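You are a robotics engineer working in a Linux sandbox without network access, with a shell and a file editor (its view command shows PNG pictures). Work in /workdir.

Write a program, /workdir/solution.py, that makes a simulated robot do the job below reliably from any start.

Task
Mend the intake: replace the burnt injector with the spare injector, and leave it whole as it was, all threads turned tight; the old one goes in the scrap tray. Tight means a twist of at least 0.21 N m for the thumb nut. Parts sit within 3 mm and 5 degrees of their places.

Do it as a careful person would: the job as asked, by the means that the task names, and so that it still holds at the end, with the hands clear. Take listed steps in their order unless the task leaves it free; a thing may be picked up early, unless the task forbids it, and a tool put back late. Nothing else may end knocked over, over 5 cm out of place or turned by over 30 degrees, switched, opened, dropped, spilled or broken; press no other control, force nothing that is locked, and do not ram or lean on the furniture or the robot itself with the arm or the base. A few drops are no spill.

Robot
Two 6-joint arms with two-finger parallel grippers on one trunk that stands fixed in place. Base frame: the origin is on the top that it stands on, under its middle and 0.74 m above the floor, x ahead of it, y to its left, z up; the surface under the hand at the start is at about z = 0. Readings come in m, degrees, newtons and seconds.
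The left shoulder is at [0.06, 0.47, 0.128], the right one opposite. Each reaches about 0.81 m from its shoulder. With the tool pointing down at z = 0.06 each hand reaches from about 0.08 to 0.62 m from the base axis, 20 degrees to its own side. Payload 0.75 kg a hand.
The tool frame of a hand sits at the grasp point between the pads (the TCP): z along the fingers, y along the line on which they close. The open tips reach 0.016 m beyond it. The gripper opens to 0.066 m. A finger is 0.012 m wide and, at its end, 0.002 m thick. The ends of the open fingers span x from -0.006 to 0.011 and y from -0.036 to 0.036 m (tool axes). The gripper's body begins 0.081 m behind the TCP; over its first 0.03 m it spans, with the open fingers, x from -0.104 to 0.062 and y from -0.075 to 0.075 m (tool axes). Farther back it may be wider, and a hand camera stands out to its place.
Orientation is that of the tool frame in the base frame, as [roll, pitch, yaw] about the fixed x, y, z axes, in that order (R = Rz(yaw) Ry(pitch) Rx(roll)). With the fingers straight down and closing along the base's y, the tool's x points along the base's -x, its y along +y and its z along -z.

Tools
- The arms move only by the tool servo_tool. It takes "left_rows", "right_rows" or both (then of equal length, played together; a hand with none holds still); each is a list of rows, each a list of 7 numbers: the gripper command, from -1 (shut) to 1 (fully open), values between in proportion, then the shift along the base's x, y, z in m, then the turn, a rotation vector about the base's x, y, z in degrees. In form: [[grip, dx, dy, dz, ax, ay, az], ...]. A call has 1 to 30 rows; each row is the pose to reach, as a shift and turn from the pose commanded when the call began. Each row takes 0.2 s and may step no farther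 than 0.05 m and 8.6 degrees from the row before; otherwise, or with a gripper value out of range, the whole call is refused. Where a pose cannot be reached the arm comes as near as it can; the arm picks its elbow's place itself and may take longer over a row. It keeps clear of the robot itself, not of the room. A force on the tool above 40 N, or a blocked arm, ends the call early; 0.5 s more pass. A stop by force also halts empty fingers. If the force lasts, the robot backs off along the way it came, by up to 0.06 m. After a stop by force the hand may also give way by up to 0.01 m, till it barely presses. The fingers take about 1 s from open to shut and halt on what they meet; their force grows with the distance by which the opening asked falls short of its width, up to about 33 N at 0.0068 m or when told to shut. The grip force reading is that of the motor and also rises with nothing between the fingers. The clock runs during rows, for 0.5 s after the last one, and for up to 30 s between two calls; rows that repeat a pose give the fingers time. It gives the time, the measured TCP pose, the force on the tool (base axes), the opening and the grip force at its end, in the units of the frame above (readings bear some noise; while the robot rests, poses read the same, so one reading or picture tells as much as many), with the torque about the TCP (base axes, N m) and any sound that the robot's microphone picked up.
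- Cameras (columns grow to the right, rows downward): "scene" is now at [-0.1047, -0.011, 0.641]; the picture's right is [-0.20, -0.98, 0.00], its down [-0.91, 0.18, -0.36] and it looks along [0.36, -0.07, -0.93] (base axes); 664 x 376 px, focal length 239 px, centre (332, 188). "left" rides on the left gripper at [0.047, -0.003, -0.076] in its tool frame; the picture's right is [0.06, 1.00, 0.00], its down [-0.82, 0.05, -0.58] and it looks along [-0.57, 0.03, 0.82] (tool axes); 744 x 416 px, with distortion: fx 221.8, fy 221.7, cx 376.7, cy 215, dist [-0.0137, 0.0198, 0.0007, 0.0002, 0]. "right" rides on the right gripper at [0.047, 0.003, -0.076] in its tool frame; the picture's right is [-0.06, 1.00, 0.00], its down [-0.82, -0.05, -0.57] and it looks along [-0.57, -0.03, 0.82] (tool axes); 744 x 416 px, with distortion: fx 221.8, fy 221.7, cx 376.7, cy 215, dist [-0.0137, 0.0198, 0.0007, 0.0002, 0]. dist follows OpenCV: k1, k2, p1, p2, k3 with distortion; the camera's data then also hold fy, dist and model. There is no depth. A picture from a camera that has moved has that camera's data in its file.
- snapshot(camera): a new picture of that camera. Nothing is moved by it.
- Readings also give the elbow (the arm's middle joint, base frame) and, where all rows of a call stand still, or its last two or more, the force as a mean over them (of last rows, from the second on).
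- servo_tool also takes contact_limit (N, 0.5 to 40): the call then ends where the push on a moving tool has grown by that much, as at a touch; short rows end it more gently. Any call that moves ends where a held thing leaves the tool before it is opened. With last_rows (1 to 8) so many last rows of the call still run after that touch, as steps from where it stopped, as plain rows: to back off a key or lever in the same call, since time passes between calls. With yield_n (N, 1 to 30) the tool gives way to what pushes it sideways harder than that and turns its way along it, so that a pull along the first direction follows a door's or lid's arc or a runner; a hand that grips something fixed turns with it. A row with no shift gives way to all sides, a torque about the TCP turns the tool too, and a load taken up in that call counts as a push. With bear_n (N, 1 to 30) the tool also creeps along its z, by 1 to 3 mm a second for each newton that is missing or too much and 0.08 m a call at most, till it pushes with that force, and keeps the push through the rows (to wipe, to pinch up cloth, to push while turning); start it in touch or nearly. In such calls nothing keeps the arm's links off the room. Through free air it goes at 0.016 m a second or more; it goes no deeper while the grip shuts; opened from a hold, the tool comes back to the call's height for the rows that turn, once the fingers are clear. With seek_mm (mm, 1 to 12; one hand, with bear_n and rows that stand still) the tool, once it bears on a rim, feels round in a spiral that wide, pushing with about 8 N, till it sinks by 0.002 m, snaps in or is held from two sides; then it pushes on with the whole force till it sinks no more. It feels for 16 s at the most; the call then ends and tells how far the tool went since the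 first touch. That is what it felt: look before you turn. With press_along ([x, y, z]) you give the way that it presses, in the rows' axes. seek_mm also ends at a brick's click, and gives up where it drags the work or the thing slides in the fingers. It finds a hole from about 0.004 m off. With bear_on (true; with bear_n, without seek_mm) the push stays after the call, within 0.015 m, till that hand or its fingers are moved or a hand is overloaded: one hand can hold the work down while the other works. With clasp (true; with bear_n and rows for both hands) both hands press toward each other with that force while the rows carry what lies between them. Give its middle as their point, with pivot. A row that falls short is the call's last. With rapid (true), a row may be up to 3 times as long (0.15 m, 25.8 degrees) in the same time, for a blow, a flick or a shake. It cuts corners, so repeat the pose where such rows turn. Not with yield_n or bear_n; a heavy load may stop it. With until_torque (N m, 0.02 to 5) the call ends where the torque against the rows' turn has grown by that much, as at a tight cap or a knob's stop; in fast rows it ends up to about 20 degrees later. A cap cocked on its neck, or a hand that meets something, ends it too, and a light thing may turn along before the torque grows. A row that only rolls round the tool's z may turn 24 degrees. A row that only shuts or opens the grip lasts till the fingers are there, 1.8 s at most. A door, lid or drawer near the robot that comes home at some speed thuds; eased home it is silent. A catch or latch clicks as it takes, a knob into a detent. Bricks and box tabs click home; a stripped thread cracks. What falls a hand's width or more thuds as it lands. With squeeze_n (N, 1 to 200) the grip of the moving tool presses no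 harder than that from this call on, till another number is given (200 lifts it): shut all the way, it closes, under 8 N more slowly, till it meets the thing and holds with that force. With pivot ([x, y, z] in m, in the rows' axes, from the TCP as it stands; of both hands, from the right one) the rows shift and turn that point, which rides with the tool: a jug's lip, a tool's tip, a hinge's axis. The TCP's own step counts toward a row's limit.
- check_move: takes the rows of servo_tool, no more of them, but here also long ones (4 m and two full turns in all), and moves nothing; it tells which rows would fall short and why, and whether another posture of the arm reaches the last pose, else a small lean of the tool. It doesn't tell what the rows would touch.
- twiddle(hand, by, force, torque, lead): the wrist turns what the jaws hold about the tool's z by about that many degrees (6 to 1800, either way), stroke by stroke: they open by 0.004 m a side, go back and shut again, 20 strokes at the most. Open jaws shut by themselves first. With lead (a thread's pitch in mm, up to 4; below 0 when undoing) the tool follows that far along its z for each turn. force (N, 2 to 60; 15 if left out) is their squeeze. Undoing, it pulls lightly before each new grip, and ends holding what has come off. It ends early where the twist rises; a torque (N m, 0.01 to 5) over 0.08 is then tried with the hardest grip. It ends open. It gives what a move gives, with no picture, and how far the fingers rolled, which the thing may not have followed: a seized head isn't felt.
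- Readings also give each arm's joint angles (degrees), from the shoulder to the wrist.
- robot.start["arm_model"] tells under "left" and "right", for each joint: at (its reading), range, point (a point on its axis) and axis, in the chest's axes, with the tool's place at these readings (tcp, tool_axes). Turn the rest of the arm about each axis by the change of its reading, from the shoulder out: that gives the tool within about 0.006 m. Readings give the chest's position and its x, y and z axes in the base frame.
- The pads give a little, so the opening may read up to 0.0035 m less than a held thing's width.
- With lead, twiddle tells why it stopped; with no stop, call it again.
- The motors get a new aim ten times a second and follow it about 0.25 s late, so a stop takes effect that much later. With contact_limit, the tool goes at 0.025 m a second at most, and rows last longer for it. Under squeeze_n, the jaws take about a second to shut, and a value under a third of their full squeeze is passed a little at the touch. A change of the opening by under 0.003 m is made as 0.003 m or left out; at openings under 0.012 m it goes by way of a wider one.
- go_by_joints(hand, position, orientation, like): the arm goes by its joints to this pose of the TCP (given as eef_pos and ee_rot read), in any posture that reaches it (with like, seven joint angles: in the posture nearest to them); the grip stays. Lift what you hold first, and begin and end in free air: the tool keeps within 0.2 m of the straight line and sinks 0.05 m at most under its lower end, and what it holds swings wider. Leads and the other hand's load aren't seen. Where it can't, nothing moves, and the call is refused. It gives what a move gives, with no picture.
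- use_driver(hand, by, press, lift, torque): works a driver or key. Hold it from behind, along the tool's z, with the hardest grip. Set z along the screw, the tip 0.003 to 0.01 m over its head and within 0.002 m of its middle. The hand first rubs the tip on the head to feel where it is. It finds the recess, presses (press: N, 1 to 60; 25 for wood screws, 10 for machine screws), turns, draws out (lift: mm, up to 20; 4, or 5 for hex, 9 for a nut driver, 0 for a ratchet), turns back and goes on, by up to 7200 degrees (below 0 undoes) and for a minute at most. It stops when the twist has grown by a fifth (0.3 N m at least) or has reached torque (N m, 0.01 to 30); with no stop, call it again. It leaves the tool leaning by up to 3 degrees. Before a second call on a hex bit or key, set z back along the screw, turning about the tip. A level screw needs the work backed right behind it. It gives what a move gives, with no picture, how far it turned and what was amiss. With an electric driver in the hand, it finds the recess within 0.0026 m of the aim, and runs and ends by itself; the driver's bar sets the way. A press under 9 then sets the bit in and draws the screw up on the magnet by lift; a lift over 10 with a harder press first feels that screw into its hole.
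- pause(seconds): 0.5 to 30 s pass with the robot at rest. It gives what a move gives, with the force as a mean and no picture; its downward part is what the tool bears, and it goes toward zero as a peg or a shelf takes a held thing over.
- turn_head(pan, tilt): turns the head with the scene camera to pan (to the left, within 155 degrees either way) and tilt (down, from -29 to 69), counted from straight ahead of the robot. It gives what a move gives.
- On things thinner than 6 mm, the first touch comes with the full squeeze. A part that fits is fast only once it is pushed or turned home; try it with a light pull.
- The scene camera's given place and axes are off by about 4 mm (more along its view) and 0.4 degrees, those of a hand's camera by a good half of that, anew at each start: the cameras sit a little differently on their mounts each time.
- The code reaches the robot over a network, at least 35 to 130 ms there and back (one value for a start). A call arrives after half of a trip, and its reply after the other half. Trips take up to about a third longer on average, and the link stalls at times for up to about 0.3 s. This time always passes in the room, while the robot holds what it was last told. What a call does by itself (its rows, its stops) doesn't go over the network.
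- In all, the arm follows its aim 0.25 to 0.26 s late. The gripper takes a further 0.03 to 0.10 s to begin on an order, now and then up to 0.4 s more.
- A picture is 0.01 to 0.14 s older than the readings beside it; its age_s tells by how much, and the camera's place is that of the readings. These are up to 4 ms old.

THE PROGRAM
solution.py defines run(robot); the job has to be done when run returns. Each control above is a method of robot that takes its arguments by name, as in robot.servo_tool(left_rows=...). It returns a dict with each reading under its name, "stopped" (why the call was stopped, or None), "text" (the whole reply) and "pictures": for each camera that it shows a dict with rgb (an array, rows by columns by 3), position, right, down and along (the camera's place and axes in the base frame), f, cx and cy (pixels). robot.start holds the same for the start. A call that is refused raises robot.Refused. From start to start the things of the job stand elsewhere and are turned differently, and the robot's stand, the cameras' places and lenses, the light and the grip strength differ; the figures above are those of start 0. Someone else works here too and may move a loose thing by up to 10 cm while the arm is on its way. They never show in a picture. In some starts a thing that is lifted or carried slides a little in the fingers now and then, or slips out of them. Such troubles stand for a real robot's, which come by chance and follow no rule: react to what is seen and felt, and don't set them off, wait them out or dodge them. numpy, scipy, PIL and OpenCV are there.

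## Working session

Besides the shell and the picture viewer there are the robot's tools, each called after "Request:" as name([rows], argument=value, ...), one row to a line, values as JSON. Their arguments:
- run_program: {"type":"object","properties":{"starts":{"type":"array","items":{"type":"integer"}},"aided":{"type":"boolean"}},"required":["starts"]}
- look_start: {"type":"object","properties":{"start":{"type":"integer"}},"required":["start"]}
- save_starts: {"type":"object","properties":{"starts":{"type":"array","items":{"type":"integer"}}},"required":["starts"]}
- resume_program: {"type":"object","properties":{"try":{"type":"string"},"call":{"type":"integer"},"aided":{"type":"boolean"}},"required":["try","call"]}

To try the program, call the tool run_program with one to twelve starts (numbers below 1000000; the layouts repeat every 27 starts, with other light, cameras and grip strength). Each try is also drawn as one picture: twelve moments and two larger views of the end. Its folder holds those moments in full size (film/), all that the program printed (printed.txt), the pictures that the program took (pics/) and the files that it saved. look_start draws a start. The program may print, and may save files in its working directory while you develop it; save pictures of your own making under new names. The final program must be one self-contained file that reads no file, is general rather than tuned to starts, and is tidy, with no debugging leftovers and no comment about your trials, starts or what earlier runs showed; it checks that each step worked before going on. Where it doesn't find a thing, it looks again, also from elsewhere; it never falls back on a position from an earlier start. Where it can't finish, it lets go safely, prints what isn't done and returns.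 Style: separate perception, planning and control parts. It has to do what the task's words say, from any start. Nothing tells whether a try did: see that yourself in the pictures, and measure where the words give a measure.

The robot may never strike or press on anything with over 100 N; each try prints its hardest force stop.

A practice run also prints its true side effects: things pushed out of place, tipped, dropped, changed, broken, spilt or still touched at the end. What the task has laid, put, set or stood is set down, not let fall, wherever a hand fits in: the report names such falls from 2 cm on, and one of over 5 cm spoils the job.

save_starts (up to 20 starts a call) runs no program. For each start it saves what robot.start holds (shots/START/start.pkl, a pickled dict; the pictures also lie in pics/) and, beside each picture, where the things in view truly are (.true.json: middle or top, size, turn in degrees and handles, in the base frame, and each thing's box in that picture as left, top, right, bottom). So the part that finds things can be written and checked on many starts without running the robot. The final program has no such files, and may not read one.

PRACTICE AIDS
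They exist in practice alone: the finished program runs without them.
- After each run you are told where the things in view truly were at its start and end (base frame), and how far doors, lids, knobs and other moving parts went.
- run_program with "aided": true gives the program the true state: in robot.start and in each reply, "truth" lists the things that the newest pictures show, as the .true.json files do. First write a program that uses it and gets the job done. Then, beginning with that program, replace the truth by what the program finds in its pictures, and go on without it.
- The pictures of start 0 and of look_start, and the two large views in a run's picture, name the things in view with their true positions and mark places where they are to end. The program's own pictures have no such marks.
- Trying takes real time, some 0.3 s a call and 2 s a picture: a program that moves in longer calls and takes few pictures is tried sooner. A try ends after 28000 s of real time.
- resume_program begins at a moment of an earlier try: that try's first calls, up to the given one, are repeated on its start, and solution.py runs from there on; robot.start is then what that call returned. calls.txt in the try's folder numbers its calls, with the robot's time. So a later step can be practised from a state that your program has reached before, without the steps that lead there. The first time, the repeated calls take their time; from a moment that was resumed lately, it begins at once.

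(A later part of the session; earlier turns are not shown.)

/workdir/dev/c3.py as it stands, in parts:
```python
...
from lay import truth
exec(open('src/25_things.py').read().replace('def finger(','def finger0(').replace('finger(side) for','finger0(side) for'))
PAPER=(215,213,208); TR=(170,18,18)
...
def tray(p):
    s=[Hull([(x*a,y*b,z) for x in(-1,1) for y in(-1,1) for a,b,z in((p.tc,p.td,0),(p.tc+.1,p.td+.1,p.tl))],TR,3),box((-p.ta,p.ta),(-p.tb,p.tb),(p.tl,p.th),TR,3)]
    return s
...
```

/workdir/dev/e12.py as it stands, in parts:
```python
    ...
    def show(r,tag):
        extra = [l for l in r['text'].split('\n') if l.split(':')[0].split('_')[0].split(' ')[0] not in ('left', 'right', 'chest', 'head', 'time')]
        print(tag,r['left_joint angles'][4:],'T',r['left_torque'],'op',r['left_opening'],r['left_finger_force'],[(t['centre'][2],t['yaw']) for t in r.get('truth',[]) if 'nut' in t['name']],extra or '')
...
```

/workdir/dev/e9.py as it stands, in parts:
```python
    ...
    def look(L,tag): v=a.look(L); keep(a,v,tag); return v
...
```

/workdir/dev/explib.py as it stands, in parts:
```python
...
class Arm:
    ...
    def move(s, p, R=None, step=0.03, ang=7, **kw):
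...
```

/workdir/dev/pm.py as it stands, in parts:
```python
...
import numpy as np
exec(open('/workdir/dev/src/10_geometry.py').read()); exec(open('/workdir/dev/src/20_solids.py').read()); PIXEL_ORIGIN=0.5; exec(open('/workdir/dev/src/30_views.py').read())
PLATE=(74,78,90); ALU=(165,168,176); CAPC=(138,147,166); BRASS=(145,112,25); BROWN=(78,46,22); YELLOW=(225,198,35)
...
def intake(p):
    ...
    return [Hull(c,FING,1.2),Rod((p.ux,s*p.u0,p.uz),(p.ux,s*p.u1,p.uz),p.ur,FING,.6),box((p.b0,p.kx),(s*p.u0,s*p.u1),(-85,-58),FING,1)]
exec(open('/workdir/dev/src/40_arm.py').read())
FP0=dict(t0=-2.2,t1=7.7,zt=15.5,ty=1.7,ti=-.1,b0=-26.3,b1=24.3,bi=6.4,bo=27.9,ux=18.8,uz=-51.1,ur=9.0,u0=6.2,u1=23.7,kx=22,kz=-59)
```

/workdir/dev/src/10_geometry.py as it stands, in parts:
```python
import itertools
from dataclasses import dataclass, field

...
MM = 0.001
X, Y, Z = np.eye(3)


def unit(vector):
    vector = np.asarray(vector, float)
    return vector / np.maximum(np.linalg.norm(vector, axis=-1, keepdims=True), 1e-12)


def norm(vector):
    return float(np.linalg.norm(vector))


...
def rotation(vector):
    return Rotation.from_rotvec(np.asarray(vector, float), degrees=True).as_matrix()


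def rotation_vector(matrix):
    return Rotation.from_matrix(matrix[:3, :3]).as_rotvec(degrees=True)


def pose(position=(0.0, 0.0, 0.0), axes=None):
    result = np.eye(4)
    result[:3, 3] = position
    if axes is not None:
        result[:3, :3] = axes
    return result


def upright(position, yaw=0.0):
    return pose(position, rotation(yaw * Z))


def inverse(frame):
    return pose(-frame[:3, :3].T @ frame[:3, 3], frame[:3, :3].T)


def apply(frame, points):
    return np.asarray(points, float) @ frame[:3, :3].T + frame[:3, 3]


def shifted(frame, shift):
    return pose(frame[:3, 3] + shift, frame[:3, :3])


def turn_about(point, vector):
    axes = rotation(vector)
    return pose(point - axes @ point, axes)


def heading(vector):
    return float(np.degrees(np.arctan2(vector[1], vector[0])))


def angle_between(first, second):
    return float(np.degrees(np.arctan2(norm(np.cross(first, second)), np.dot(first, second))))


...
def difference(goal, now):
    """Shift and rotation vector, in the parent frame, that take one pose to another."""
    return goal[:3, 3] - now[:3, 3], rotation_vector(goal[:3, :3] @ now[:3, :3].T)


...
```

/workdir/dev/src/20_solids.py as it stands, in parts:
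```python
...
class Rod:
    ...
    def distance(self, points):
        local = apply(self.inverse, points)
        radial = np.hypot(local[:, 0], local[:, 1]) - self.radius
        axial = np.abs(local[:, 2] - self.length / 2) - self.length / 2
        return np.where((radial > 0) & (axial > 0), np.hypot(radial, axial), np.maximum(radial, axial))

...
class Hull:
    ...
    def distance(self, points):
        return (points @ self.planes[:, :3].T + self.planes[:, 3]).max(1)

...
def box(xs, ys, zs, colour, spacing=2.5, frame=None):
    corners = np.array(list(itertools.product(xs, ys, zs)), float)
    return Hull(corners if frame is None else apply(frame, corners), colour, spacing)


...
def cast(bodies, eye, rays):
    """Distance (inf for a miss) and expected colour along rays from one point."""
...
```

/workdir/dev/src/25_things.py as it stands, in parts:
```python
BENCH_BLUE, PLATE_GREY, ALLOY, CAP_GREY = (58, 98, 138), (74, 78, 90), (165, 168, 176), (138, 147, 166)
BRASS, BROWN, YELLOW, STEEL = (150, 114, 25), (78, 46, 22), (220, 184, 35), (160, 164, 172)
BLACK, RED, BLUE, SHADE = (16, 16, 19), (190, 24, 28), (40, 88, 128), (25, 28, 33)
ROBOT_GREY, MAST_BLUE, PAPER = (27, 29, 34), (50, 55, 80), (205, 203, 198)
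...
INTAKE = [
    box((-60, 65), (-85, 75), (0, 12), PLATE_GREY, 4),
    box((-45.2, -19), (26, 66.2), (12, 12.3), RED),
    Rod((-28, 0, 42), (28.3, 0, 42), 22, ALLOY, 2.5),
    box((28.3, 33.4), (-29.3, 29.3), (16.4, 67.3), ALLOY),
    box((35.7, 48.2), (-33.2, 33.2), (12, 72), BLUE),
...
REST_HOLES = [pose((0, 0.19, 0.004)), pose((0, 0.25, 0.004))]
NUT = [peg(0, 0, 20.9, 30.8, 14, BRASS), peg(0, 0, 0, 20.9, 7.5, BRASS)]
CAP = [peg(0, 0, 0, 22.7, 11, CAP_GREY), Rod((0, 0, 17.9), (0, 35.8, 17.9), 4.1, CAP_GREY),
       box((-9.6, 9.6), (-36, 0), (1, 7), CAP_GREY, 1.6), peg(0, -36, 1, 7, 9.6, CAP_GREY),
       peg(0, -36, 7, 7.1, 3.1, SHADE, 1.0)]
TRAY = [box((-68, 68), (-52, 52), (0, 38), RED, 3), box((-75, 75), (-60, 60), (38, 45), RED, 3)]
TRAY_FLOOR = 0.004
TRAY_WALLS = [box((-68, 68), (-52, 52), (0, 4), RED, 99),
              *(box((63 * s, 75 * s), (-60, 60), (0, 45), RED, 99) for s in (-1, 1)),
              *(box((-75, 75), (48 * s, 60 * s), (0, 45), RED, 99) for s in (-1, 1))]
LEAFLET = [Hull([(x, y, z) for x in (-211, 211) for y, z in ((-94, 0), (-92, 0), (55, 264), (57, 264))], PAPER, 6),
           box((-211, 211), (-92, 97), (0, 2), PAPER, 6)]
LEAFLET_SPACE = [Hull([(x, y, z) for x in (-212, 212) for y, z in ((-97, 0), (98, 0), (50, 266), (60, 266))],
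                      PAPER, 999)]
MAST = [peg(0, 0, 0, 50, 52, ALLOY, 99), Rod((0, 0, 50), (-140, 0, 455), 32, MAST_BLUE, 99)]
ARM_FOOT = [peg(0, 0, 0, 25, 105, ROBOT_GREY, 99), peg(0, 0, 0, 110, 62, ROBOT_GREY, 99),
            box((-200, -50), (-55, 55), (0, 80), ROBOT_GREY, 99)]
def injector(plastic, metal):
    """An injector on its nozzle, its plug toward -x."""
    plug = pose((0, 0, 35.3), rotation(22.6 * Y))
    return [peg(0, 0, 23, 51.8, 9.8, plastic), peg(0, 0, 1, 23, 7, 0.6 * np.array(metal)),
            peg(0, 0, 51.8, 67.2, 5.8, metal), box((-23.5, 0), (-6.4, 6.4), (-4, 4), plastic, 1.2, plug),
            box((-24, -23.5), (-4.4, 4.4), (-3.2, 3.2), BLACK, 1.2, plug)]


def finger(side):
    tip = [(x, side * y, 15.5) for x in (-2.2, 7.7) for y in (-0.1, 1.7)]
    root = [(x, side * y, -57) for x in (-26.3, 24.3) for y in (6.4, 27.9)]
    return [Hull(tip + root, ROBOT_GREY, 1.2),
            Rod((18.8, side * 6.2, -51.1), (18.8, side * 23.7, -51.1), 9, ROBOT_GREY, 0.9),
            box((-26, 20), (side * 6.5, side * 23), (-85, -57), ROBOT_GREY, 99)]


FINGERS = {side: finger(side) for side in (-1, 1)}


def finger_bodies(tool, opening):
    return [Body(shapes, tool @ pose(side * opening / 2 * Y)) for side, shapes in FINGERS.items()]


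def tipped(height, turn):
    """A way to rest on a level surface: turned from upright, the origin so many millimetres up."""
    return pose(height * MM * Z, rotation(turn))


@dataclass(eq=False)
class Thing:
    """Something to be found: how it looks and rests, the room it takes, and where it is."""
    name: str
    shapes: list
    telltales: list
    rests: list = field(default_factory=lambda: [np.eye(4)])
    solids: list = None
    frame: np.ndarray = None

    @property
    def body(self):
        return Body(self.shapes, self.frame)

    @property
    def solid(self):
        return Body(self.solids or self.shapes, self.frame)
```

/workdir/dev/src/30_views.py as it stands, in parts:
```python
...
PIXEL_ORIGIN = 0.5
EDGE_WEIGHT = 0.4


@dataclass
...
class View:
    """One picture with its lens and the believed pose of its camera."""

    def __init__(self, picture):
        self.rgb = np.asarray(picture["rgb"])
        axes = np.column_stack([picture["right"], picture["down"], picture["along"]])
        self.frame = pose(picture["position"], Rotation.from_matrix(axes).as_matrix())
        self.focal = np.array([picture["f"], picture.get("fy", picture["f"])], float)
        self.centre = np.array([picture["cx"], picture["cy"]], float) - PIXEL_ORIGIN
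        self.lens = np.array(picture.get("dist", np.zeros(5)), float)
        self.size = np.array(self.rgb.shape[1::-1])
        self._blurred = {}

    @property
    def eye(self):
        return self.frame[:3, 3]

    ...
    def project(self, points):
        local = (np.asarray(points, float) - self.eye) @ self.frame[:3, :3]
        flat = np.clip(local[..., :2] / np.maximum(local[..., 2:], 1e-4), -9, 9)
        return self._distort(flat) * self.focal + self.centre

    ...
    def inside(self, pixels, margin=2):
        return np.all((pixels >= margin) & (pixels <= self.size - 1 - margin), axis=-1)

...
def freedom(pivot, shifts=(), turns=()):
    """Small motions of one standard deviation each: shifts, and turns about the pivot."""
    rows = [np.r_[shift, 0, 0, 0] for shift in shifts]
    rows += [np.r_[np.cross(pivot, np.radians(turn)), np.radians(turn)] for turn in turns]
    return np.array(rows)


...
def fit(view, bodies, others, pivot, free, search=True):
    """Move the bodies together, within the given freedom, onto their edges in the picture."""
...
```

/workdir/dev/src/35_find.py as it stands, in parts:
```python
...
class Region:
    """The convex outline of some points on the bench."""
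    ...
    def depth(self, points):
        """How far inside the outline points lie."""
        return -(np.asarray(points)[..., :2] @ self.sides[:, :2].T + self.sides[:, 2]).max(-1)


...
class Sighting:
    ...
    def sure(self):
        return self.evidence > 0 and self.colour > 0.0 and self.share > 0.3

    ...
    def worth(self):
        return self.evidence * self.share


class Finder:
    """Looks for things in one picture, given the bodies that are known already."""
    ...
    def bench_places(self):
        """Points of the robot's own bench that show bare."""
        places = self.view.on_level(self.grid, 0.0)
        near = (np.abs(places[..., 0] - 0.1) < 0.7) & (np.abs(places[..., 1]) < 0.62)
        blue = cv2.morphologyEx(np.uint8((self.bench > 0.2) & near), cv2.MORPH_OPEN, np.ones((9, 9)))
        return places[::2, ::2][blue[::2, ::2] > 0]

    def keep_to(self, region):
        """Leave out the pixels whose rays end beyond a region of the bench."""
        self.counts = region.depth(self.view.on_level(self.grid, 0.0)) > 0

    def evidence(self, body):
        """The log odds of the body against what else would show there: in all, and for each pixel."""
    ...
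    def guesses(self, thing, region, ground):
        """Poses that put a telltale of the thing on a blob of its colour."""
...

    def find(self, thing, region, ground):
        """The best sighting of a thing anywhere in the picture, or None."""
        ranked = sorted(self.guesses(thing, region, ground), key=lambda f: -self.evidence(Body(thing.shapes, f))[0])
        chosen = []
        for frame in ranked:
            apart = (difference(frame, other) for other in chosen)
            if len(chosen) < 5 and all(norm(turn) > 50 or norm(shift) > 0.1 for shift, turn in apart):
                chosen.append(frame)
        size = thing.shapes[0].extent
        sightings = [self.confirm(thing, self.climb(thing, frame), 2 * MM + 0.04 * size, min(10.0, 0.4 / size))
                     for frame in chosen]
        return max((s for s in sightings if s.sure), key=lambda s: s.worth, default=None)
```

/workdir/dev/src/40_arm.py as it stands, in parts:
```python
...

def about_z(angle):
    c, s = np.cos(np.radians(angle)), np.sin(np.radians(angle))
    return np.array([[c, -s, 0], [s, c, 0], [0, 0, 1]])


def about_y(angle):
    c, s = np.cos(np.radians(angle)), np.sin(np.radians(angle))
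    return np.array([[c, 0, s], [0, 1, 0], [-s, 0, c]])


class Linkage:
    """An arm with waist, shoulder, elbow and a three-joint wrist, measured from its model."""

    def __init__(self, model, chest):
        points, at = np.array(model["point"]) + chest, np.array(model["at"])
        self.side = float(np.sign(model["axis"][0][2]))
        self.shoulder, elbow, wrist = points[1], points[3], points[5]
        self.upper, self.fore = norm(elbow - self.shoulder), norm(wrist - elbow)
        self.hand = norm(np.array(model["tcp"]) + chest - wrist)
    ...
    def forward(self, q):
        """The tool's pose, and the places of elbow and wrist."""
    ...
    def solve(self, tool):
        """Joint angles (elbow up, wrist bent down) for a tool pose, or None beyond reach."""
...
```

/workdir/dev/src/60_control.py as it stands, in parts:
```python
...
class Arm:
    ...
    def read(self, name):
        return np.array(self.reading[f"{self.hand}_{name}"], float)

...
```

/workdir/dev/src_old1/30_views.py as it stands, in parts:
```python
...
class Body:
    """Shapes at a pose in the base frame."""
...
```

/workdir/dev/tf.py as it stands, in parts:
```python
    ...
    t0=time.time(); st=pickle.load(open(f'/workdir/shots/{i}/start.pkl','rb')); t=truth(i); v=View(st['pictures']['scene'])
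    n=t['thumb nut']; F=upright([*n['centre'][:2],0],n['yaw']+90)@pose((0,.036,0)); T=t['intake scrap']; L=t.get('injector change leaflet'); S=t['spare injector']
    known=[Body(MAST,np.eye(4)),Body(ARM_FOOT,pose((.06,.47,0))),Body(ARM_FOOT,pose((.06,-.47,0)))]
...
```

```bash
cd /workdir/dev; cp -r src src_old2
python3 - <<'EOF'
import re
def sub(f,a,b,n=1):
    s=open(f).read(); assert a in s,(f,a); open(f,'w').write(s.replace(a,b,n))
# geometry
sub('src/10_geometry.py','X, Y, Z = np.eye(3)\n','X, Y, Z = np.eye(3)\nDOWN = np.diag([-1.0, 1.0, -1.0])\n')
sub('src/10_geometry.py','def rotation_vector(matrix):','''def about_y(angle):
    c, s = np.cos(np.radians(angle)), np.sin(np.radians(angle))
    return np.array([[c, 0, s], [0, 1, 0], [-s, 0, c]])


def about_z(angle):
    c, s = np.cos(np.radians(angle)), np.sin(np.radians(angle))
    return np.array([[c, -s, 0], [s, c, 0], [0, 0, 1]])


def rotation_vector(matrix):''')
sub('src/10_geometry.py','return pose(position, rotation(yaw * Z))','return pose(position, about_z(yaw))')
sub('src/10_geometry.py','def turn_about(point, vector):','''def backed(frame, way):
    """The pose drawn back along its own z."""
    return shifted(frame, -way * frame[:3, 2])


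def turn_about(point, vector):''')
s=open('src/40_arm.py').read()
i=s.index('def about_z'); j=s.index('class Linkage')
open('src/40_arm.py','w').write(s[:i]+s[j:])
# things
s=open('src/25_things.py').read()
i=s.index('@dataclass(eq=False)\nclass Thing')
s=s[:i]+'''@dataclass(eq=False)
class Thing:
    """Something to be found: how it looks and rests, the room it takes, and where it is."""
    name: str
    shapes: list
    telltales: list
    rests: list = field(default_factory=lambda: [np.eye(4)])
    solids: list = None
    frame: np.ndarray = None

    @property
    def body(self):
        return Body(self.shapes, self.frame)

    @property
    def solid(self):
        return Body(self.solids or self.shapes, self.frame)


@dataclass
class Grip:
    """A round section for the pads, its axis along z; spins maps the ways round it to their costs."""
    frame: np.ndarray
    width: float
    tilts: tuple
    spins: dict = None
    cost: float = 0.0


@dataclass(eq=False)
class Part(Thing):
    """A piece of the intake. It comes clear of its seat when lifted by its entry."""
    grips: list = None
    seat: np.ndarray = None
    entry: float = 0.0
    round: bool = False
    stemmed: bool = False
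    seated: bool = False
    inspected: bool = False


def an_injector(name, plastic, metal):
    return Part(name, injector(plastic, metal), [((-0.004, 0, 0.04), plastic)],
                rests=[np.eye(4), tipped(9.8, 90 * X), tipped(9.8, -90 * X)],
                grips=[Grip(pose(46 * MM * Z), 19.6 * MM, (0, 15, 30, 45, 60), {0: 0.0, 180: 1.0}),
                       Grip(pose(61 * MM * Z), 11.6 * MM, (0, 30, 45, 60), cost=3.0)],
                seat=pose(66 * MM * Z), entry=22 * MM, stemmed=True)


def a_cap():
    return Part("fuel cap", CAP, [((0, -0.006, 0.012), CAP_GREY)],
                rests=[np.eye(4), tipped(11, 90 * Y), tipped(11, -90 * Y), tipped(22.7, 180 * Y)],
                grips=[Grip(pose(11 * MM * Z), 22 * MM, (0, 15, 30, 45), {90: 0.0, -90: 0.0})],
                seat=pose(121 * MM * Z), entry=18 * MM)


def a_nut():
    return Part("thumb nut", NUT, [((0, 0, 0.022), BRASS)],
                rests=[np.eye(4), tipped(10.5, 81 * X), tipped(30.8, 180 * X)],
                grips=[Grip(pose(24 * MM * Z), 28 * MM, (0, 15, 30, 45, 60)),
                       Grip(pose(9 * MM * Z), 15 * MM, (120, 135, 150), cost=3.0)],
                seat=pose(np.array([0, -36, 128]) * MM), entry=12 * MM, round=True, stemmed=True)
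'''
s=s.replace('def finger_bodies','''PAD = np.array([2.7, 0, 11]) * MM
FULL_OPENING = 0.066


def finger_bodies''').replace('FINGERS = {side: finger(side) for side in (-1, 1)}\n\n\nPAD','FINGERS = {side: finger(side) for side in (-1, 1)}\nPAD')
s=s.replace('NUT = [peg','THREAD_PITCH, THREAD_LENGTH = 1 * MM, 6.5 * MM\nNUT = [peg')
open('src/25_things.py','w').write(s)
sub('src/30_views.py','''        self._blurred = {}
''','''        self.own = []
        self._blurred = {}
''')
sub('src/30_views.py','"""One picture with its lens and the believed pose of its camera."""','"""One picture with its lens, the believed pose of its camera, and the hand\'s own bodies in it."""')
sub('src/35_find.py','self.share > 0.3','self.share > LEAST_SHARE')
sub('src/30_views.py','EDGE_WEIGHT = 0.4\n','EDGE_WEIGHT = 0.4\nLEAST_SHARE = 0.38\n')
sub('src/35_find.py','''    def keep_to(self''','''    def bare(self, points):
        """Whether each of some points shows as bare bench."""
        pixels = self.view.project(points)
        columns, rows = np.clip(np.round(pixels), 0, self.view.size - 1).astype(int).T
        return self.view.inside(pixels) & (self.bench[rows, columns] > 0.1)

    def keep_to(self''')
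sub('src/35_find.py','''    def find(self, thing, region, ground):
        """The best sighting of a thing anywhere in the picture, or None."""
        ranked = sorted(self.guesses(thing, region, ground), key=lambda f: -self.evidence(Body(thing.shapes, f))[0])
''','''    def find(self, thing, region, ground, perches=()):
        """The best sighting of a thing on the bench or on one of some perches, or None."""
        ranked = sorted([*self.guesses(thing, region, ground), *perches],
                        key=lambda frame: -self.evidence(Body(thing.shapes, frame))[0])
''')
sub('src/35_find.py','''        return max((s for s in sightings if s.sure), key=lambda s: s.worth, default=None)''','''        sure = [s for s in sightings if s.sure and region.depth(Body(thing.shapes, s.frame).middle) > 0]
        return max(sure, key=lambda s: s.worth, default=None)''')
sub('src/35_find.py','return self.evidence * self.share','return self.evidence * self.share ** 2')
EOF
cat > src/36_hand.py <<'EOF'


# ======================================================================================
# Perception, part 4: where a hand truly is
# ======================================================================================

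class HandEstimate:
    """A Kalman filter on what lies between an arm's readings and its true pose.

    Its state: six joint offsets (degrees), the arm's stand against the intake (x, y in mm and a
    turn), and a passing residue at the tool (shift in mm and turn) that fades as the arm moves.
    """

    LASTING = np.array([1.5, 1.2, 1.5, 3.0, 3.5, 2.0, 4.0, 4.0, 1.2])
    PASSING = np.array([1.2, 1.2, 1.2, 0.45, 0.45, 0.45])

    def __init__(self, linkage):
        self.linkage = linkage
        self.centre = np.zeros(3)
        self.state = np.zeros(15)
        self.covariance = np.diag(np.r_[self.LASTING, self.PASSING] ** 2)
        self.joints = None
        self.mount = None
        self.calibrated = False

    def stand(self, state):
        axes = about_z(state[8])
        return pose(self.centre - axes @ self.centre + np.r_[state[6:8], 0] * MM, axes)

    def tool(self, joints, state=None):
        state = self.state if state is None else state
        tool = self.stand(state) @ self.linkage.forward(joints + state[:6])[0]
        return pose(tool[:3, 3] + state[9:12] * MM, rotation(state[12:]) @ tool[:3, :3])

    def joints_for(self, tool):
        """The joint readings at which the hand is truly at that pose, or None beyond reach."""
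        tool = pose(tool[:3, 3] - self.state[9:12] * MM, rotation(-self.state[12:]) @ tool[:3, :3])
        joints = self.linkage.solve(inverse(self.stand(self.state)) @ tool)
        return None if joints is None else joints - self.state[:6]

    def age(self, joints):
        """Let the residue fade by how far the arm has come since the last look."""
        moved = 99.0 if self.joints is None else norm((joints - self.joints) * [1, 1, 1, 1, 0.5, 0.2])
        kept = np.exp(-0.15 - moved / 25.0)
        fade = np.r_[np.ones(9), np.full(6, kept)]
        self.state, self.joints = self.state * fade, joints
        self.covariance = self.covariance * np.outer(fade, fade)
        self.covariance[9:, 9:] += np.diag((1 - kept ** 2) * self.PASSING ** 2)

    def spread(self, widen):
        """A root of the covariance, and for each of its columns how the room seems to move."""
        root = np.linalg.cholesky(self.covariance) * widen
        tool, rows = self.tool(self.joints), []
        for column in root.T:
            change = tool @ inverse(self.tool(self.joints, self.state + 0.01 * column))
            rows.append(np.r_[change[:3, 3], np.radians(rotation_vector(change))] / 0.01)
        return root, np.array(rows)

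    def measure_mount(self, view, read_pose, opening):
        """Find the camera's place on the hand from where the fingers show."""
        free = freedom(view.eye, 2 * MM * np.eye(3), 0.2 * np.eye(3))
        match = fit(view, finger_bodies(read_pose, opening), [], view.eye, free)
        self.mount = inverse(read_pose) @ inverse(match.motion) @ view.frame

    def place(self, view, opening, load):
        """Give a picture the believed pose of its camera, and the bodies that ride with it."""
        tool = self.tool(self.joints)
        view.frame = tool @ self.mount
        view.own = finger_bodies(tool, opening) + ([load.moved(tool)] if load else [])

    def observe(self, view, landmarks, others):
        """Correct the state by the landmarks in a placed picture; False if they don't show."""
        best = None
        for widen in (1.0, 2.5):
            root, free = self.spread(widen)
            match = fit(view, landmarks, others + view.own, view.eye, free)
            if match.count >= 50 and match.share > (best[1].share + 0.1 if best else LEAST_SHARE - 0.05):
                best = root, match
            if match.count < 50 or match.share > 0.45:
                break
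        if best:
            root, match = best
            self.state = self.state + root @ match.amounts
            self.covariance = root @ np.linalg.inv(match.information) @ root.T + 1e-6 * np.eye(15)
            self.calibrated = True
        return best is not None
EOF
rm src/50_calib.py
cat > src/38_scene.py <<'EOF'


# ======================================================================================
# Perception, part 5: what is known of the scene
# ======================================================================================

CLOSE_RANGE = 0.24


class Scene:
    """The things of the job and their believed poses; a pose is None while a thing is lost or held."""

    def __init__(self, shoulders):
        self.intake = Thing("intake", INTAKE, [((-0.032, 0.046, 0.012), RED), ((0, -0.036, 0.157), BRASS)])
        self.tray = Thing("scrap tray", TRAY, [((0, 0, 0.03), RED)], solids=TRAY_WALLS)
        patches = [((x, y, z), PAPER) for x in (-0.1, 0, 0.1) for y, z in ((-0.05, 0.08), (0.03, 0))]
        self.leaflet = Thing("leaflet", LEAFLET, patches, solids=LEAFLET_SPACE)
        self.nut, self.cap = a_nut(), a_cap()
        self.burnt = an_injector("burnt injector", BROWN, (52, 36, 22))
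        self.spare = an_injector("spare injector", YELLOW, (140, 140, 140))
        self.parts = [self.nut, self.cap, self.burnt, self.spare]
        self.robot = [Body(MAST, np.eye(4)), *(Body(ARM_FOOT, pose(place * [1, 1, 0])) for place in shoulders)]
        self.bench = None
        self.bare_places = []

    def solids(self, *without):
        things = [self.intake, self.tray, self.leaflet, *self.parts]
        return self.robot + [thing.solid for thing in things if thing.frame is not None and thing not in without]

    def landmarks(self):
        """The bodies that are fixed to the intake, and all the others."""
        fixed = [self.intake, *(part for part in self.parts if part.seated)]
        return [thing.body for thing in fixed if thing.frame is not None], self.solids(*fixed)

    def seat_of(self, part):
        return self.intake.frame @ part.seat

    def assume_assembled(self):
        for part in (self.nut, self.cap, self.burnt):
            part.frame, part.seated, part.inspected = self.seat_of(part), True, True

    def lose(self, thing):
        thing.frame = None
        if thing in self.parts:
            thing.seated = thing.inspected = False

    def ground(self, place):
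        """The height of what a small thing would lie on there."""
        bodies = [thing.solid for thing in (self.intake, self.tray) if thing.frame is not None]
        return max(0.0, 0.03 - cast(bodies, np.r_[place[:2], 0.03], -Z[None])[0][0])

    def map_bench(self, view):
        """Take the bench's outline, and the places where it is bare, from an overview."""
        finder = Finder(view, self.robot)
        points = finder.bench_places()
        if len(points) < 200:
            return
        self.bench = Region(points)
        disc = np.array([[x, y, 0] for x in range(-5, 6) for y in range(-5, 6) if x * x + y * y <= 26]) * 0.01
        grid = itertools.product(np.arange(-0.3, 0.8, 0.04), np.arange(-0.6, 0.61, 0.04), [0.0])
        self.bare_places = [place for place in map(np.array, grid) if finder.bare(place + disc).mean() > 0.95]

    def perches(self, thing):
        """Poses off the level ground in which a part may have come to rest."""
        if thing not in self.parts:
            return []
        frames = [self.intake.frame @ hole for hole in REST_HOLES if thing.stemmed]
        if not any(part.seated and part.seat[2, 3] == thing.seat[2, 3] for part in self.parts):
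            frames += [shifted(self.seat_of(thing), share * thing.entry * Z) for share in (0, 0.5, 1)]
        return [frame @ upright((0, 0, 0), yaw) for frame in frames for yaw in range(0, 360, 30)]

    def find(self, view, thing):
        """Look for a thing anywhere in a picture; True if it shows."""
        finder = Finder(view, self.solids(thing) + view.own)
        if thing is self.leaflet:
            finder.keep_to(self.bench)
        sighting = finder.find(thing, self.bench, self.ground, self.perches(thing))
        if sighting is None:
            return False
        thing.frame = sighting.frame
        if thing in self.parts:
            thing.seated, thing.inspected = False, norm(thing.body.middle - view.eye) < CLOSE_RANGE
            if thing.inspected:
                self.track(view, thing)
        return True

    def track(self, view, thing, shift=2 * MM):
        """Follow a thing that should be near its believed pose; True if it is there."""
        body, others = thing.body, self.solids(thing) + view.own
        middle, tilt = body.middle, 0.5 if thing.frame[2, 2] > 0.995 else 3.0
        shifts, turns = [shift * X, shift * Y, 1.5 * MM * Z], [tilt * X, tilt * Y, 5 * Z]
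        match = fit(view, [body], others, middle, freedom(middle, shifts, turns))
        if thing in self.parts and match.share < 0.62:
            loose = fit(view, [body], others, middle, freedom(middle, (shift + 2 * MM) * np.eye(3), 12 * np.eye(3)))
            match = loose if loose.share > match.share + 0.1 else match
        if match.share > LEAST_SHARE:
            thing.frame = match.motion @ thing.frame
        return match.share > LEAST_SHARE

    def track_in_hand(self, view, tool, load):
        """Follow a held part, whose frame is given in the tool's, as it slides between the pads."""
        body, others = load.moved(tool), self.solids() + view.own[:len(FINGERS)]
        pad, (x, y, z) = apply(tool, PAD), tool[:3, :3].T
        matches = [fit(view, [body], others, pad, freedom(pad, [way * x, 0.3 * MM * y, way * z],
                                                          [0.5 * x, turn * y, 0.5 * z, turn * body.frame[:3, 2]]))
                   for way, turn in ((1.2 * MM, 2.0), (4 * MM, 10.0))]
        match = matches[1] if matches[1].share > matches[0].share + 0.06 else matches[0]
        if match.share > LEAST_SHARE:
            load.frame = inverse(tool) @ match.motion @ body.frame
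        return match.share > LEAST_SHARE

    def misfit(self, part):
        """How far a part is from its seat: the shift, and the turn that counts."""
        shift, turn = difference(part.frame, self.seat_of(part))
        return shift, angle_between(part.frame[:3, 2], Z) if part.round else norm(turn)

    def in_tray(self, part):
        if self.tray.frame is None:
            return False
        return bool(np.all(np.abs(apply(inverse(self.tray.frame), part.body.middle)) < (0.06, 0.045, 0.05)))
EOF
cat > src/45_plan.py <<'EOF'


# ======================================================================================
# Planning, part 2: room to move
# ======================================================================================

AMPLE = 0.03
TRAVEL_MARGIN = 0.012


def skin(shapes, spacing):
    """Points spread over the surfaces of some shapes."""
    found = []
    for shape in shapes:
        steps = [np.linspace(low, high, 2 + int((high - low) / spacing))
                 for low, high in zip(shape.corners.min(0), shape.corners.max(0))]
        grid = np.stack(np.meshgrid(*steps), -1).reshape(-1, 3)
        points = np.vstack([grid[np.abs(shape.distance(grid)) < 0.6 * spacing], shape.corners])
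        for _ in range(4):
            gap = shape.distance(points)
            slope = np.column_stack([shape.distance(points + 1e-6 * axis) - gap for axis in np.eye(3)])
            points = points - gap[:, None] * unit(slope)
        found.append(points)
    return np.vstack(found)


FINGER_SKIN = skin(FINGERS[1], 6 * MM)
FINGER_MARGINS = np.interp(FINGER_SKIN[:, 2], (-0.06, 0.01), (4 * MM, 1 * MM))
PALM_SKIN = skin([box((-104, 62), (-75, 75), (-135, -81), ROBOT_GREY, 999),
                  box((32, 66), (-22, 22), (-90, -68), ROBOT_GREY, 999)], 12 * MM)
PALM_MARGIN, LINK_RADIUS = 7 * MM, 0.05


def clearance(hand, joints, opening, solids, load=None):
    """The least room, beyond their margins, that an arm, its hand and its load have; AMPLE at most."""
    tool, (_, elbow, wrist) = hand.tool(joints), hand.linkage.forward(joints)
    fingers = [(FINGER_SKIN + opening / 2 * Y) * [1, side, 1] for side in (-1, 1)]
    carried = load.corners if load else np.zeros((0, 3))
    links = np.vstack([np.linspace((hand.linkage.shoulder + elbow) / 2, elbow, 5), np.linspace(elbow, wrist, 10)])
    points = np.vstack([apply(tool, np.vstack([*fingers, PALM_SKIN, carried])), links])
    margins = np.r_[FINGER_MARGINS, FINGER_MARGINS, np.full(len(PALM_SKIN), PALM_MARGIN),
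                    np.zeros(len(carried)), np.full(len(links), LINK_RADIUS)]
    least = min(AMPLE, (points[:, 2] - margins).min())
    for body in solids:
        local, corners = apply(inverse(body.frame), points), np.vstack([shape.corners for shape in body.shapes])
        near = np.maximum(corners.min(0) - local, local - corners.max(0)).max(1) < margins + max(least, 0)
        if near.any():
            least = min(least, *((shape.distance(local[near]) - margins[near]).min() for shape in body.shapes))
    return least


def reach(hand, tool):
    """The joints for a pose if they are well within the arm's limits, else None."""
    joints = hand.joints_for(tool)
    if joints is None:
        return None
    low = np.maximum(hand.linkage.limits[:, 0] + 6, [-135, -99, hand.linkage.crook + 20, -130, 18, -180])
    high = np.minimum(hand.linkage.limits[:, 1] - 6, [135, 99, 180, 130, 180, 180])
    return joints if np.all((low < joints) & (joints < high)) else None


def home(hand, waist=0.0):
    """The joints with the hand drawn in and held high."""
    return np.array([waist, -17.0, 80.0, 0.0, 117.0, 0.0])


def raised(hand, joints, height):
    """The joints with the tool lifted to a height, and drawn in as far as that needs; None if none do."""
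    tool = hand.tool(joints)
    if tool[2, 3] >= height:
        return joints
    inward = unit((hand.linkage.shoulder - tool[:3, 3]) * [1, 1, 0])
    for way in np.arange(0, 0.2, 0.02):
        found = reach(hand, shifted(tool, (height - tool[2, 3]) * Z + way * inward))
        if found is not None and np.abs(found - joints)[[3, 5]].max() < 90:
            return found
    return None


def route(hand, start, goal, opening, solids, load):
    """The lowest way through joint space that keeps its distance, as a list of joints; None if all touch."""
    def room(joints):
        return clearance(hand, joints, opening, solids, load)

    def ways():
        lowest = min(hand.tool(start)[2, 3], hand.tool(goal)[2, 3])
        for tucked, height in itertools.product((False, True), np.arange(min(lowest, 0.38), 0.40, 0.025)):
            first, last = raised(hand, start, height), raised(hand, goal, height)
            if first is not None and last is not None:
                yield [start, first, *([home(hand, first[0]), home(hand, last[0])] if tucked else []), last, goal]

    def steps(way):
        for a, b in zip(way, way[1:]):
            yield from np.linspace(a, b, 1 + int(np.ceil(norm((b - a) * [1, 1, 1, 0.5, 0.5, 0.25]) / 2.0)))[1:]

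    best, most = None, min(0.0, room(start), room(goal)) - 1 * MM
    enough = min(TRAVEL_MARGIN, room(start), room(goal)) - 1 * MM
    for way in ways():
        least = AMPLE
        for joints in steps(way):
            least = min(least, room(joints))
            if least < min(enough, most):
                break
        if least >= enough:
            return way[1:]
        if least > most:
            best, most = way[1:], least
    return best


# ======================================================================================
# Planning, part 3: which hand takes a part how, and where it goes
# ======================================================================================

HOVER = 0.055
LIFT = 0.02
FINGER_ROOM = 0.013
NUT_HOLD = 0.034


@dataclass(eq=False)
class Grasp:
    """A hand's tool pose in the frame of a part."""
    hand: str
    frame: np.ndarray
    width: float
    cost: float


@dataclass(eq=False)
class Spot:
    """A pose to put a part in, on a thing or on the bench; it goes in from so far above."""
    local: np.ndarray
    on: Thing = None
    entry: float = 0.0
    cost: float = 0.0
    is_seat: bool = False

    @property
    def frame(self):
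        return self.local if self.on is None else self.on.frame @ self.local


@dataclass
class Strokes:
    """The hand that turns the nut, and the range in which its last joint is free to."""
    hand: str
    low: float
    high: float


def lean(tool):
    return float(np.degrees(np.arccos(np.clip(-tool[2, 2], -1, 1))))


def yaws(step):
    return [upright((0, 0, 0), yaw) for yaw in range(0, 360, step)]


class Planner:
    """Chooses hands, grasps, spots and viewpoints for the scene as it is believed to be."""

    MOST_LEAN = 65.0
    LEAN_COST = 1 / 12

    def __init__(self, scene, hands):
        self.scene, self.hands = scene, hands

    def seat_spots(self, part):
        rise = THREAD_LENGTH if part is self.scene.nut else 0.0
        return [Spot(shifted(part.seat, rise * Z) @ yaw, self.scene.intake, part.entry - rise, is_seat=True)
                for yaw in yaws(30 if part.round else 360)]

    def tray_spots(self):
        return [Spot(pose((x, 0, TRAY_FLOOR)) @ yaw, self.scene.tray, cost=20 * abs(x))
                for x in (0, -0.025, 0.025) for yaw in yaws(30)]

    def parking_spots(self, part, rests=(np.eye(4),)):
        """Free holes of the rest, and places on the bench that are near the intake and in the open."""
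        scene, spots = self.scene, []
        others = [other.solid for other in scene.parts if other is not part and other.frame is not None]
        for hole in REST_HOLES if part.stemmed else ():
            mouth = apply(scene.intake.frame @ hole, 0.025 * Z)
            if all(other.distance(mouth[None])[0] > 0.02 for other in others):
                spots += [Spot(hole @ yaw, scene.intake, 0.016, 4 * hole[1, 3]) for yaw in yaws(45)]
        places = np.reshape(scene.bare_places, (-1, 3))
        room = np.min([body.distance(places + 0.01 * Z) for body in scene.solids(part)], axis=0)
        costs = 1.5 + 4 * np.linalg.norm(places - scene.intake.frame[:3, 3], axis=1)
        costs += 20 * np.maximum(0.09 - room, 0) + 20 * np.maximum(0.14 - scene.bench.depth(places), 0)
        for k in [k for k in np.argsort(costs) if room[k] > 0.055][:60]:
            spots += [Spot(pose(places[k]) @ yaw @ rest, cost=costs[k] + (rest[2, 2] < 0.9))
                      for rest in rests for yaw in yaws(45)]
        return spots

    def grasps(self, part, frame):
        """The ways of both hands to pinch a part, some with their line of closing level in that pose."""
        for grip in part.grips:
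            up = (frame @ grip.frame)[2, :3]
            spins = grip.spins or dict.fromkeys(heading(up) * (abs(up[2]) < 0.99) + np.arange(0, 360, 30), 0.0)
            tilts = {sign * tilt for tilt in grip.tilts for sign in (-1, 1)}
            for hand, spin, tilt in itertools.product(self.hands, spins, tilts):
                axes = about_z(spin) @ about_y(tilt) @ DOWN
                yield Grasp(hand, grip.frame @ pose(axes=axes) @ pose(-PAD), grip.width, grip.cost + spins[spin])

    def effort(self, grasp, spot, solids):
        """The cost of taking or leaving a part at a spot with a grasp; infinite where it can't be done."""
        hand, tool = self.hands[grasp.hand], spot.frame @ grasp.frame
        if lean(tool) > self.MOST_LEAN:
            return np.inf
        postures = []
        for place in (tool, backed(tool, HOVER / 2), backed(tool, HOVER), shifted(tool, (spot.entry + LIFT) * Z)):
            postures.append(reach(hand, place))
            if postures[-1] is None or np.abs(postures[-1] - postures[0]).max() > 45:
                return np.inf
        room = AMPLE
        for joints in postures:
            room = min(room, clearance(hand, joints, grasp.width + FINGER_ROOM, solids))
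            if room < 0:
                return np.inf
        _, _, elbow, roll, _, spin = postures[0]
        return (self.LEAN_COST * lean(tool) + max(0, 80 - elbow) / 25 + abs(roll) / 60
                + max(0, abs(spin) - 130) / 25 + max(0, 1 - room / (4 * MM)))

    def cheapest(self, grasps, spots, solids, patience=2500):
        """The cost, grasp and spot of the best pair; an infinite cost if no pair will do."""
        best = np.inf, None, None
        if not grasps or not spots:
            return best
        frames = np.array([spot.frame for spot in spots])
        tools = np.einsum("sij,gjk->gsik", frames, np.array([grasp.frame for grasp in grasps]))
        leans = np.degrees(np.arccos(np.clip(-tools[..., 2, 2], -1, 1)))
        links = [self.hands[grasp.hand].linkage for grasp in grasps]
        wrists = tools[..., :3, 3] - links[0].hand * tools[..., :3, 2]
        spans = np.linalg.norm(wrists - np.array([link.shoulder for link in links])[:, None], axis=-1)
        given = np.add.outer([grasp.cost for grasp in grasps], [spot.cost for spot in spots])
        possible = (leans < self.MOST_LEAN) & (spans < links[0].upper + links[0].fore)
        bounds = np.where(possible, given + self.LEAN_COST * leans, np.inf)
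        for g, s in zip(*np.unravel_index(np.argsort(bounds, axis=None)[:patience], bounds.shape)):
            if bounds[g, s] >= best[0] - 0.2:
                break
            cost = given[g, s] + self.effort(grasps[g], spots[s], solids)
            if cost < best[0]:
                best = cost, grasps[g], spots[s]
        return best

    def usable(self, part, spots, solids):
        """The grasps that work at one of some spots, with that effort added to their costs."""
        priced = ((self.cheapest([grasp], spots, solids, 12)[0], grasp) for grasp in self.grasps(part, spots[0].frame))
        return [replace(grasp, cost=cost) for cost, grasp in priced if cost < np.inf]

    def transfer(self, part, spots, at_work):
        """The grasp for a part's next move, and a spot to stop at if it can't go straight to its goal."""
        solids = self.scene.solids(part)
        takes = self.usable(part, [Spot(part.frame, entry=part.entry)], solids)
        takes = [replace(grasp, cost=grasp.cost + 0.5 * (grasp.hand != at_work)) for grasp in takes]
        _, grasp, _ = self.cheapest(takes, spots, solids)
        if grasp or not takes:
            return grasp, None
        leaves, options = self.usable(part, spots, solids), []
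        stops = sorted(self.parking_spots(part, part.rests), key=lambda spot: spot.cost)
        for stop in stops:
            cost, grasp, _ = self.cheapest(takes, [stop], solids, 6)
            if grasp:
                options.append((cost + min(self.cheapest(leaves, [stop], solids, 6)[0], 99 - 9 * stop.frame[2, 2]),
                                grasp, stop))
                if sum(option[0] < 80 for option in options) >= 25:
                    break
        return min(options, key=lambda option: option[0], default=(0, None, None))[1:]

    def spot_for(self, hand, load, width, spots):
        """The best of some spots for a part as it now sits in a hand, or None."""
        return self.cheapest([Grasp(hand, inverse(load.frame), width, 0.0)], spots, self.scene.solids())[2]

    def nut_tool(self, hand, spin):
        """The tool's pose round the nut on its stud, with the last joint at that angle."""
        place = np.r_[self.scene.seat_of(self.scene.nut)[:2, 3], self.scene.nut.frame[2, 3] + NUT_HOLD]
        joints = self.hands[hand].joints_for(pose(place, DOWN))
        return None if joints is None else self.hands[hand].tool(np.r_[joints[:5], spin])

    def strokes(self):
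        """The best hand and range to turn the nut with, or None."""
        nut, options = self.scene.nut, []
        solids, spins = self.scene.solids(nut), np.arange(-160, 161, 16)
        for hand in self.hands:
            if self.nut_tool(hand, 0) is not None:
                grasps = [Grasp(hand, self.nut_tool(hand, spin), nut.grips[0].width, 0.0) for spin in spins]
                efforts = [self.effort(grasp, Spot(np.eye(4)), solids) for grasp in grasps]
                for free, run in itertools.groupby(range(len(spins)), key=lambda k: efforts[k] < np.inf):
                    run = list(run)
                    if free and len(run) > 4:
                        cost = min(efforts[k] for k in run) - 0.15 * len(run)
                        options.append((cost, Strokes(hand, spins[run[0]], spins[run[-1]])))
        return min(options, key=lambda option: option[0], default=(0, None))[1]

    def lookouts(self, place, distance, postures, load=None):
        """Hands and joints that point the fingers at a place from free air, the easiest first."""
        options, solids = [], self.scene.solids()
        for (name, now), yaw, slant, extra in itertools.product(postures.items(), range(0, 360, 45), (0, 20, 40),
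                                                                (0, 0.04, 0.1)):
            hand = self.hands[name]
            outward = unit((place - hand.linkage.shoulder) * [1, 1, 0])
            tool = backed(pose(place, rotation(slant * np.cross(outward, Z)) @ about_z(yaw) @ DOWN), distance + extra)
            joints = reach(hand, tool)
            if joints is not None:
                options.append((slant / 15 + 50 * extra + np.abs(joints - now).sum() / 150, name, joints))
        for _, name, joints in sorted(options, key=lambda option: option[0]):
            if clearance(self.hands[name], joints, FULL_OPENING, solids, load) > 0.018:
                yield name, joints
EOF
sed -i 's/^from dataclasses import dataclass, field/from dataclasses import dataclass, field, replace/' src/10_geometry.py
python3 - <<'EOF'
import glob,pickle
for f in sorted(glob.glob('/workdir/dev/src/[1-4]*.py')): exec(open(f).read())
st=pickle.load(open('/workdir/shots/0/start.pkl','rb'))
L=Linkage(st['arm_model']['left'],np.array(st['chest position'])); print(L.crook,L.upper,L.fore,L.hand,L.forward(home(None)))
print(len(FINGER_SKIN),len(PALM_SKIN))
EOF
```

```text
11.23059629810462 0.3059267559400452 0.2999617642300432 0.19974526277236213 (array([[-1.00000000e+00,  0.00000000e+00,  1.34845293e-16,
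         2.96614599e-01],
       [ 0.00000000e+00,  1.00000000e+00,  0.00000000e+00,
         4.70000000e-01],
       [-1.25501676e-16,  0.00000000e+00, -1.00000000e+00,
         3.69011622e-01],
       [ 0.00000000e+00,  0.00000000e+00,  0.00000000e+00,
         1.00000000e+00]]), array([0.02934671, 0.47      , 0.43257709]), array([0.2966146 , 0.47      , 0.56875688]))
559 706
```

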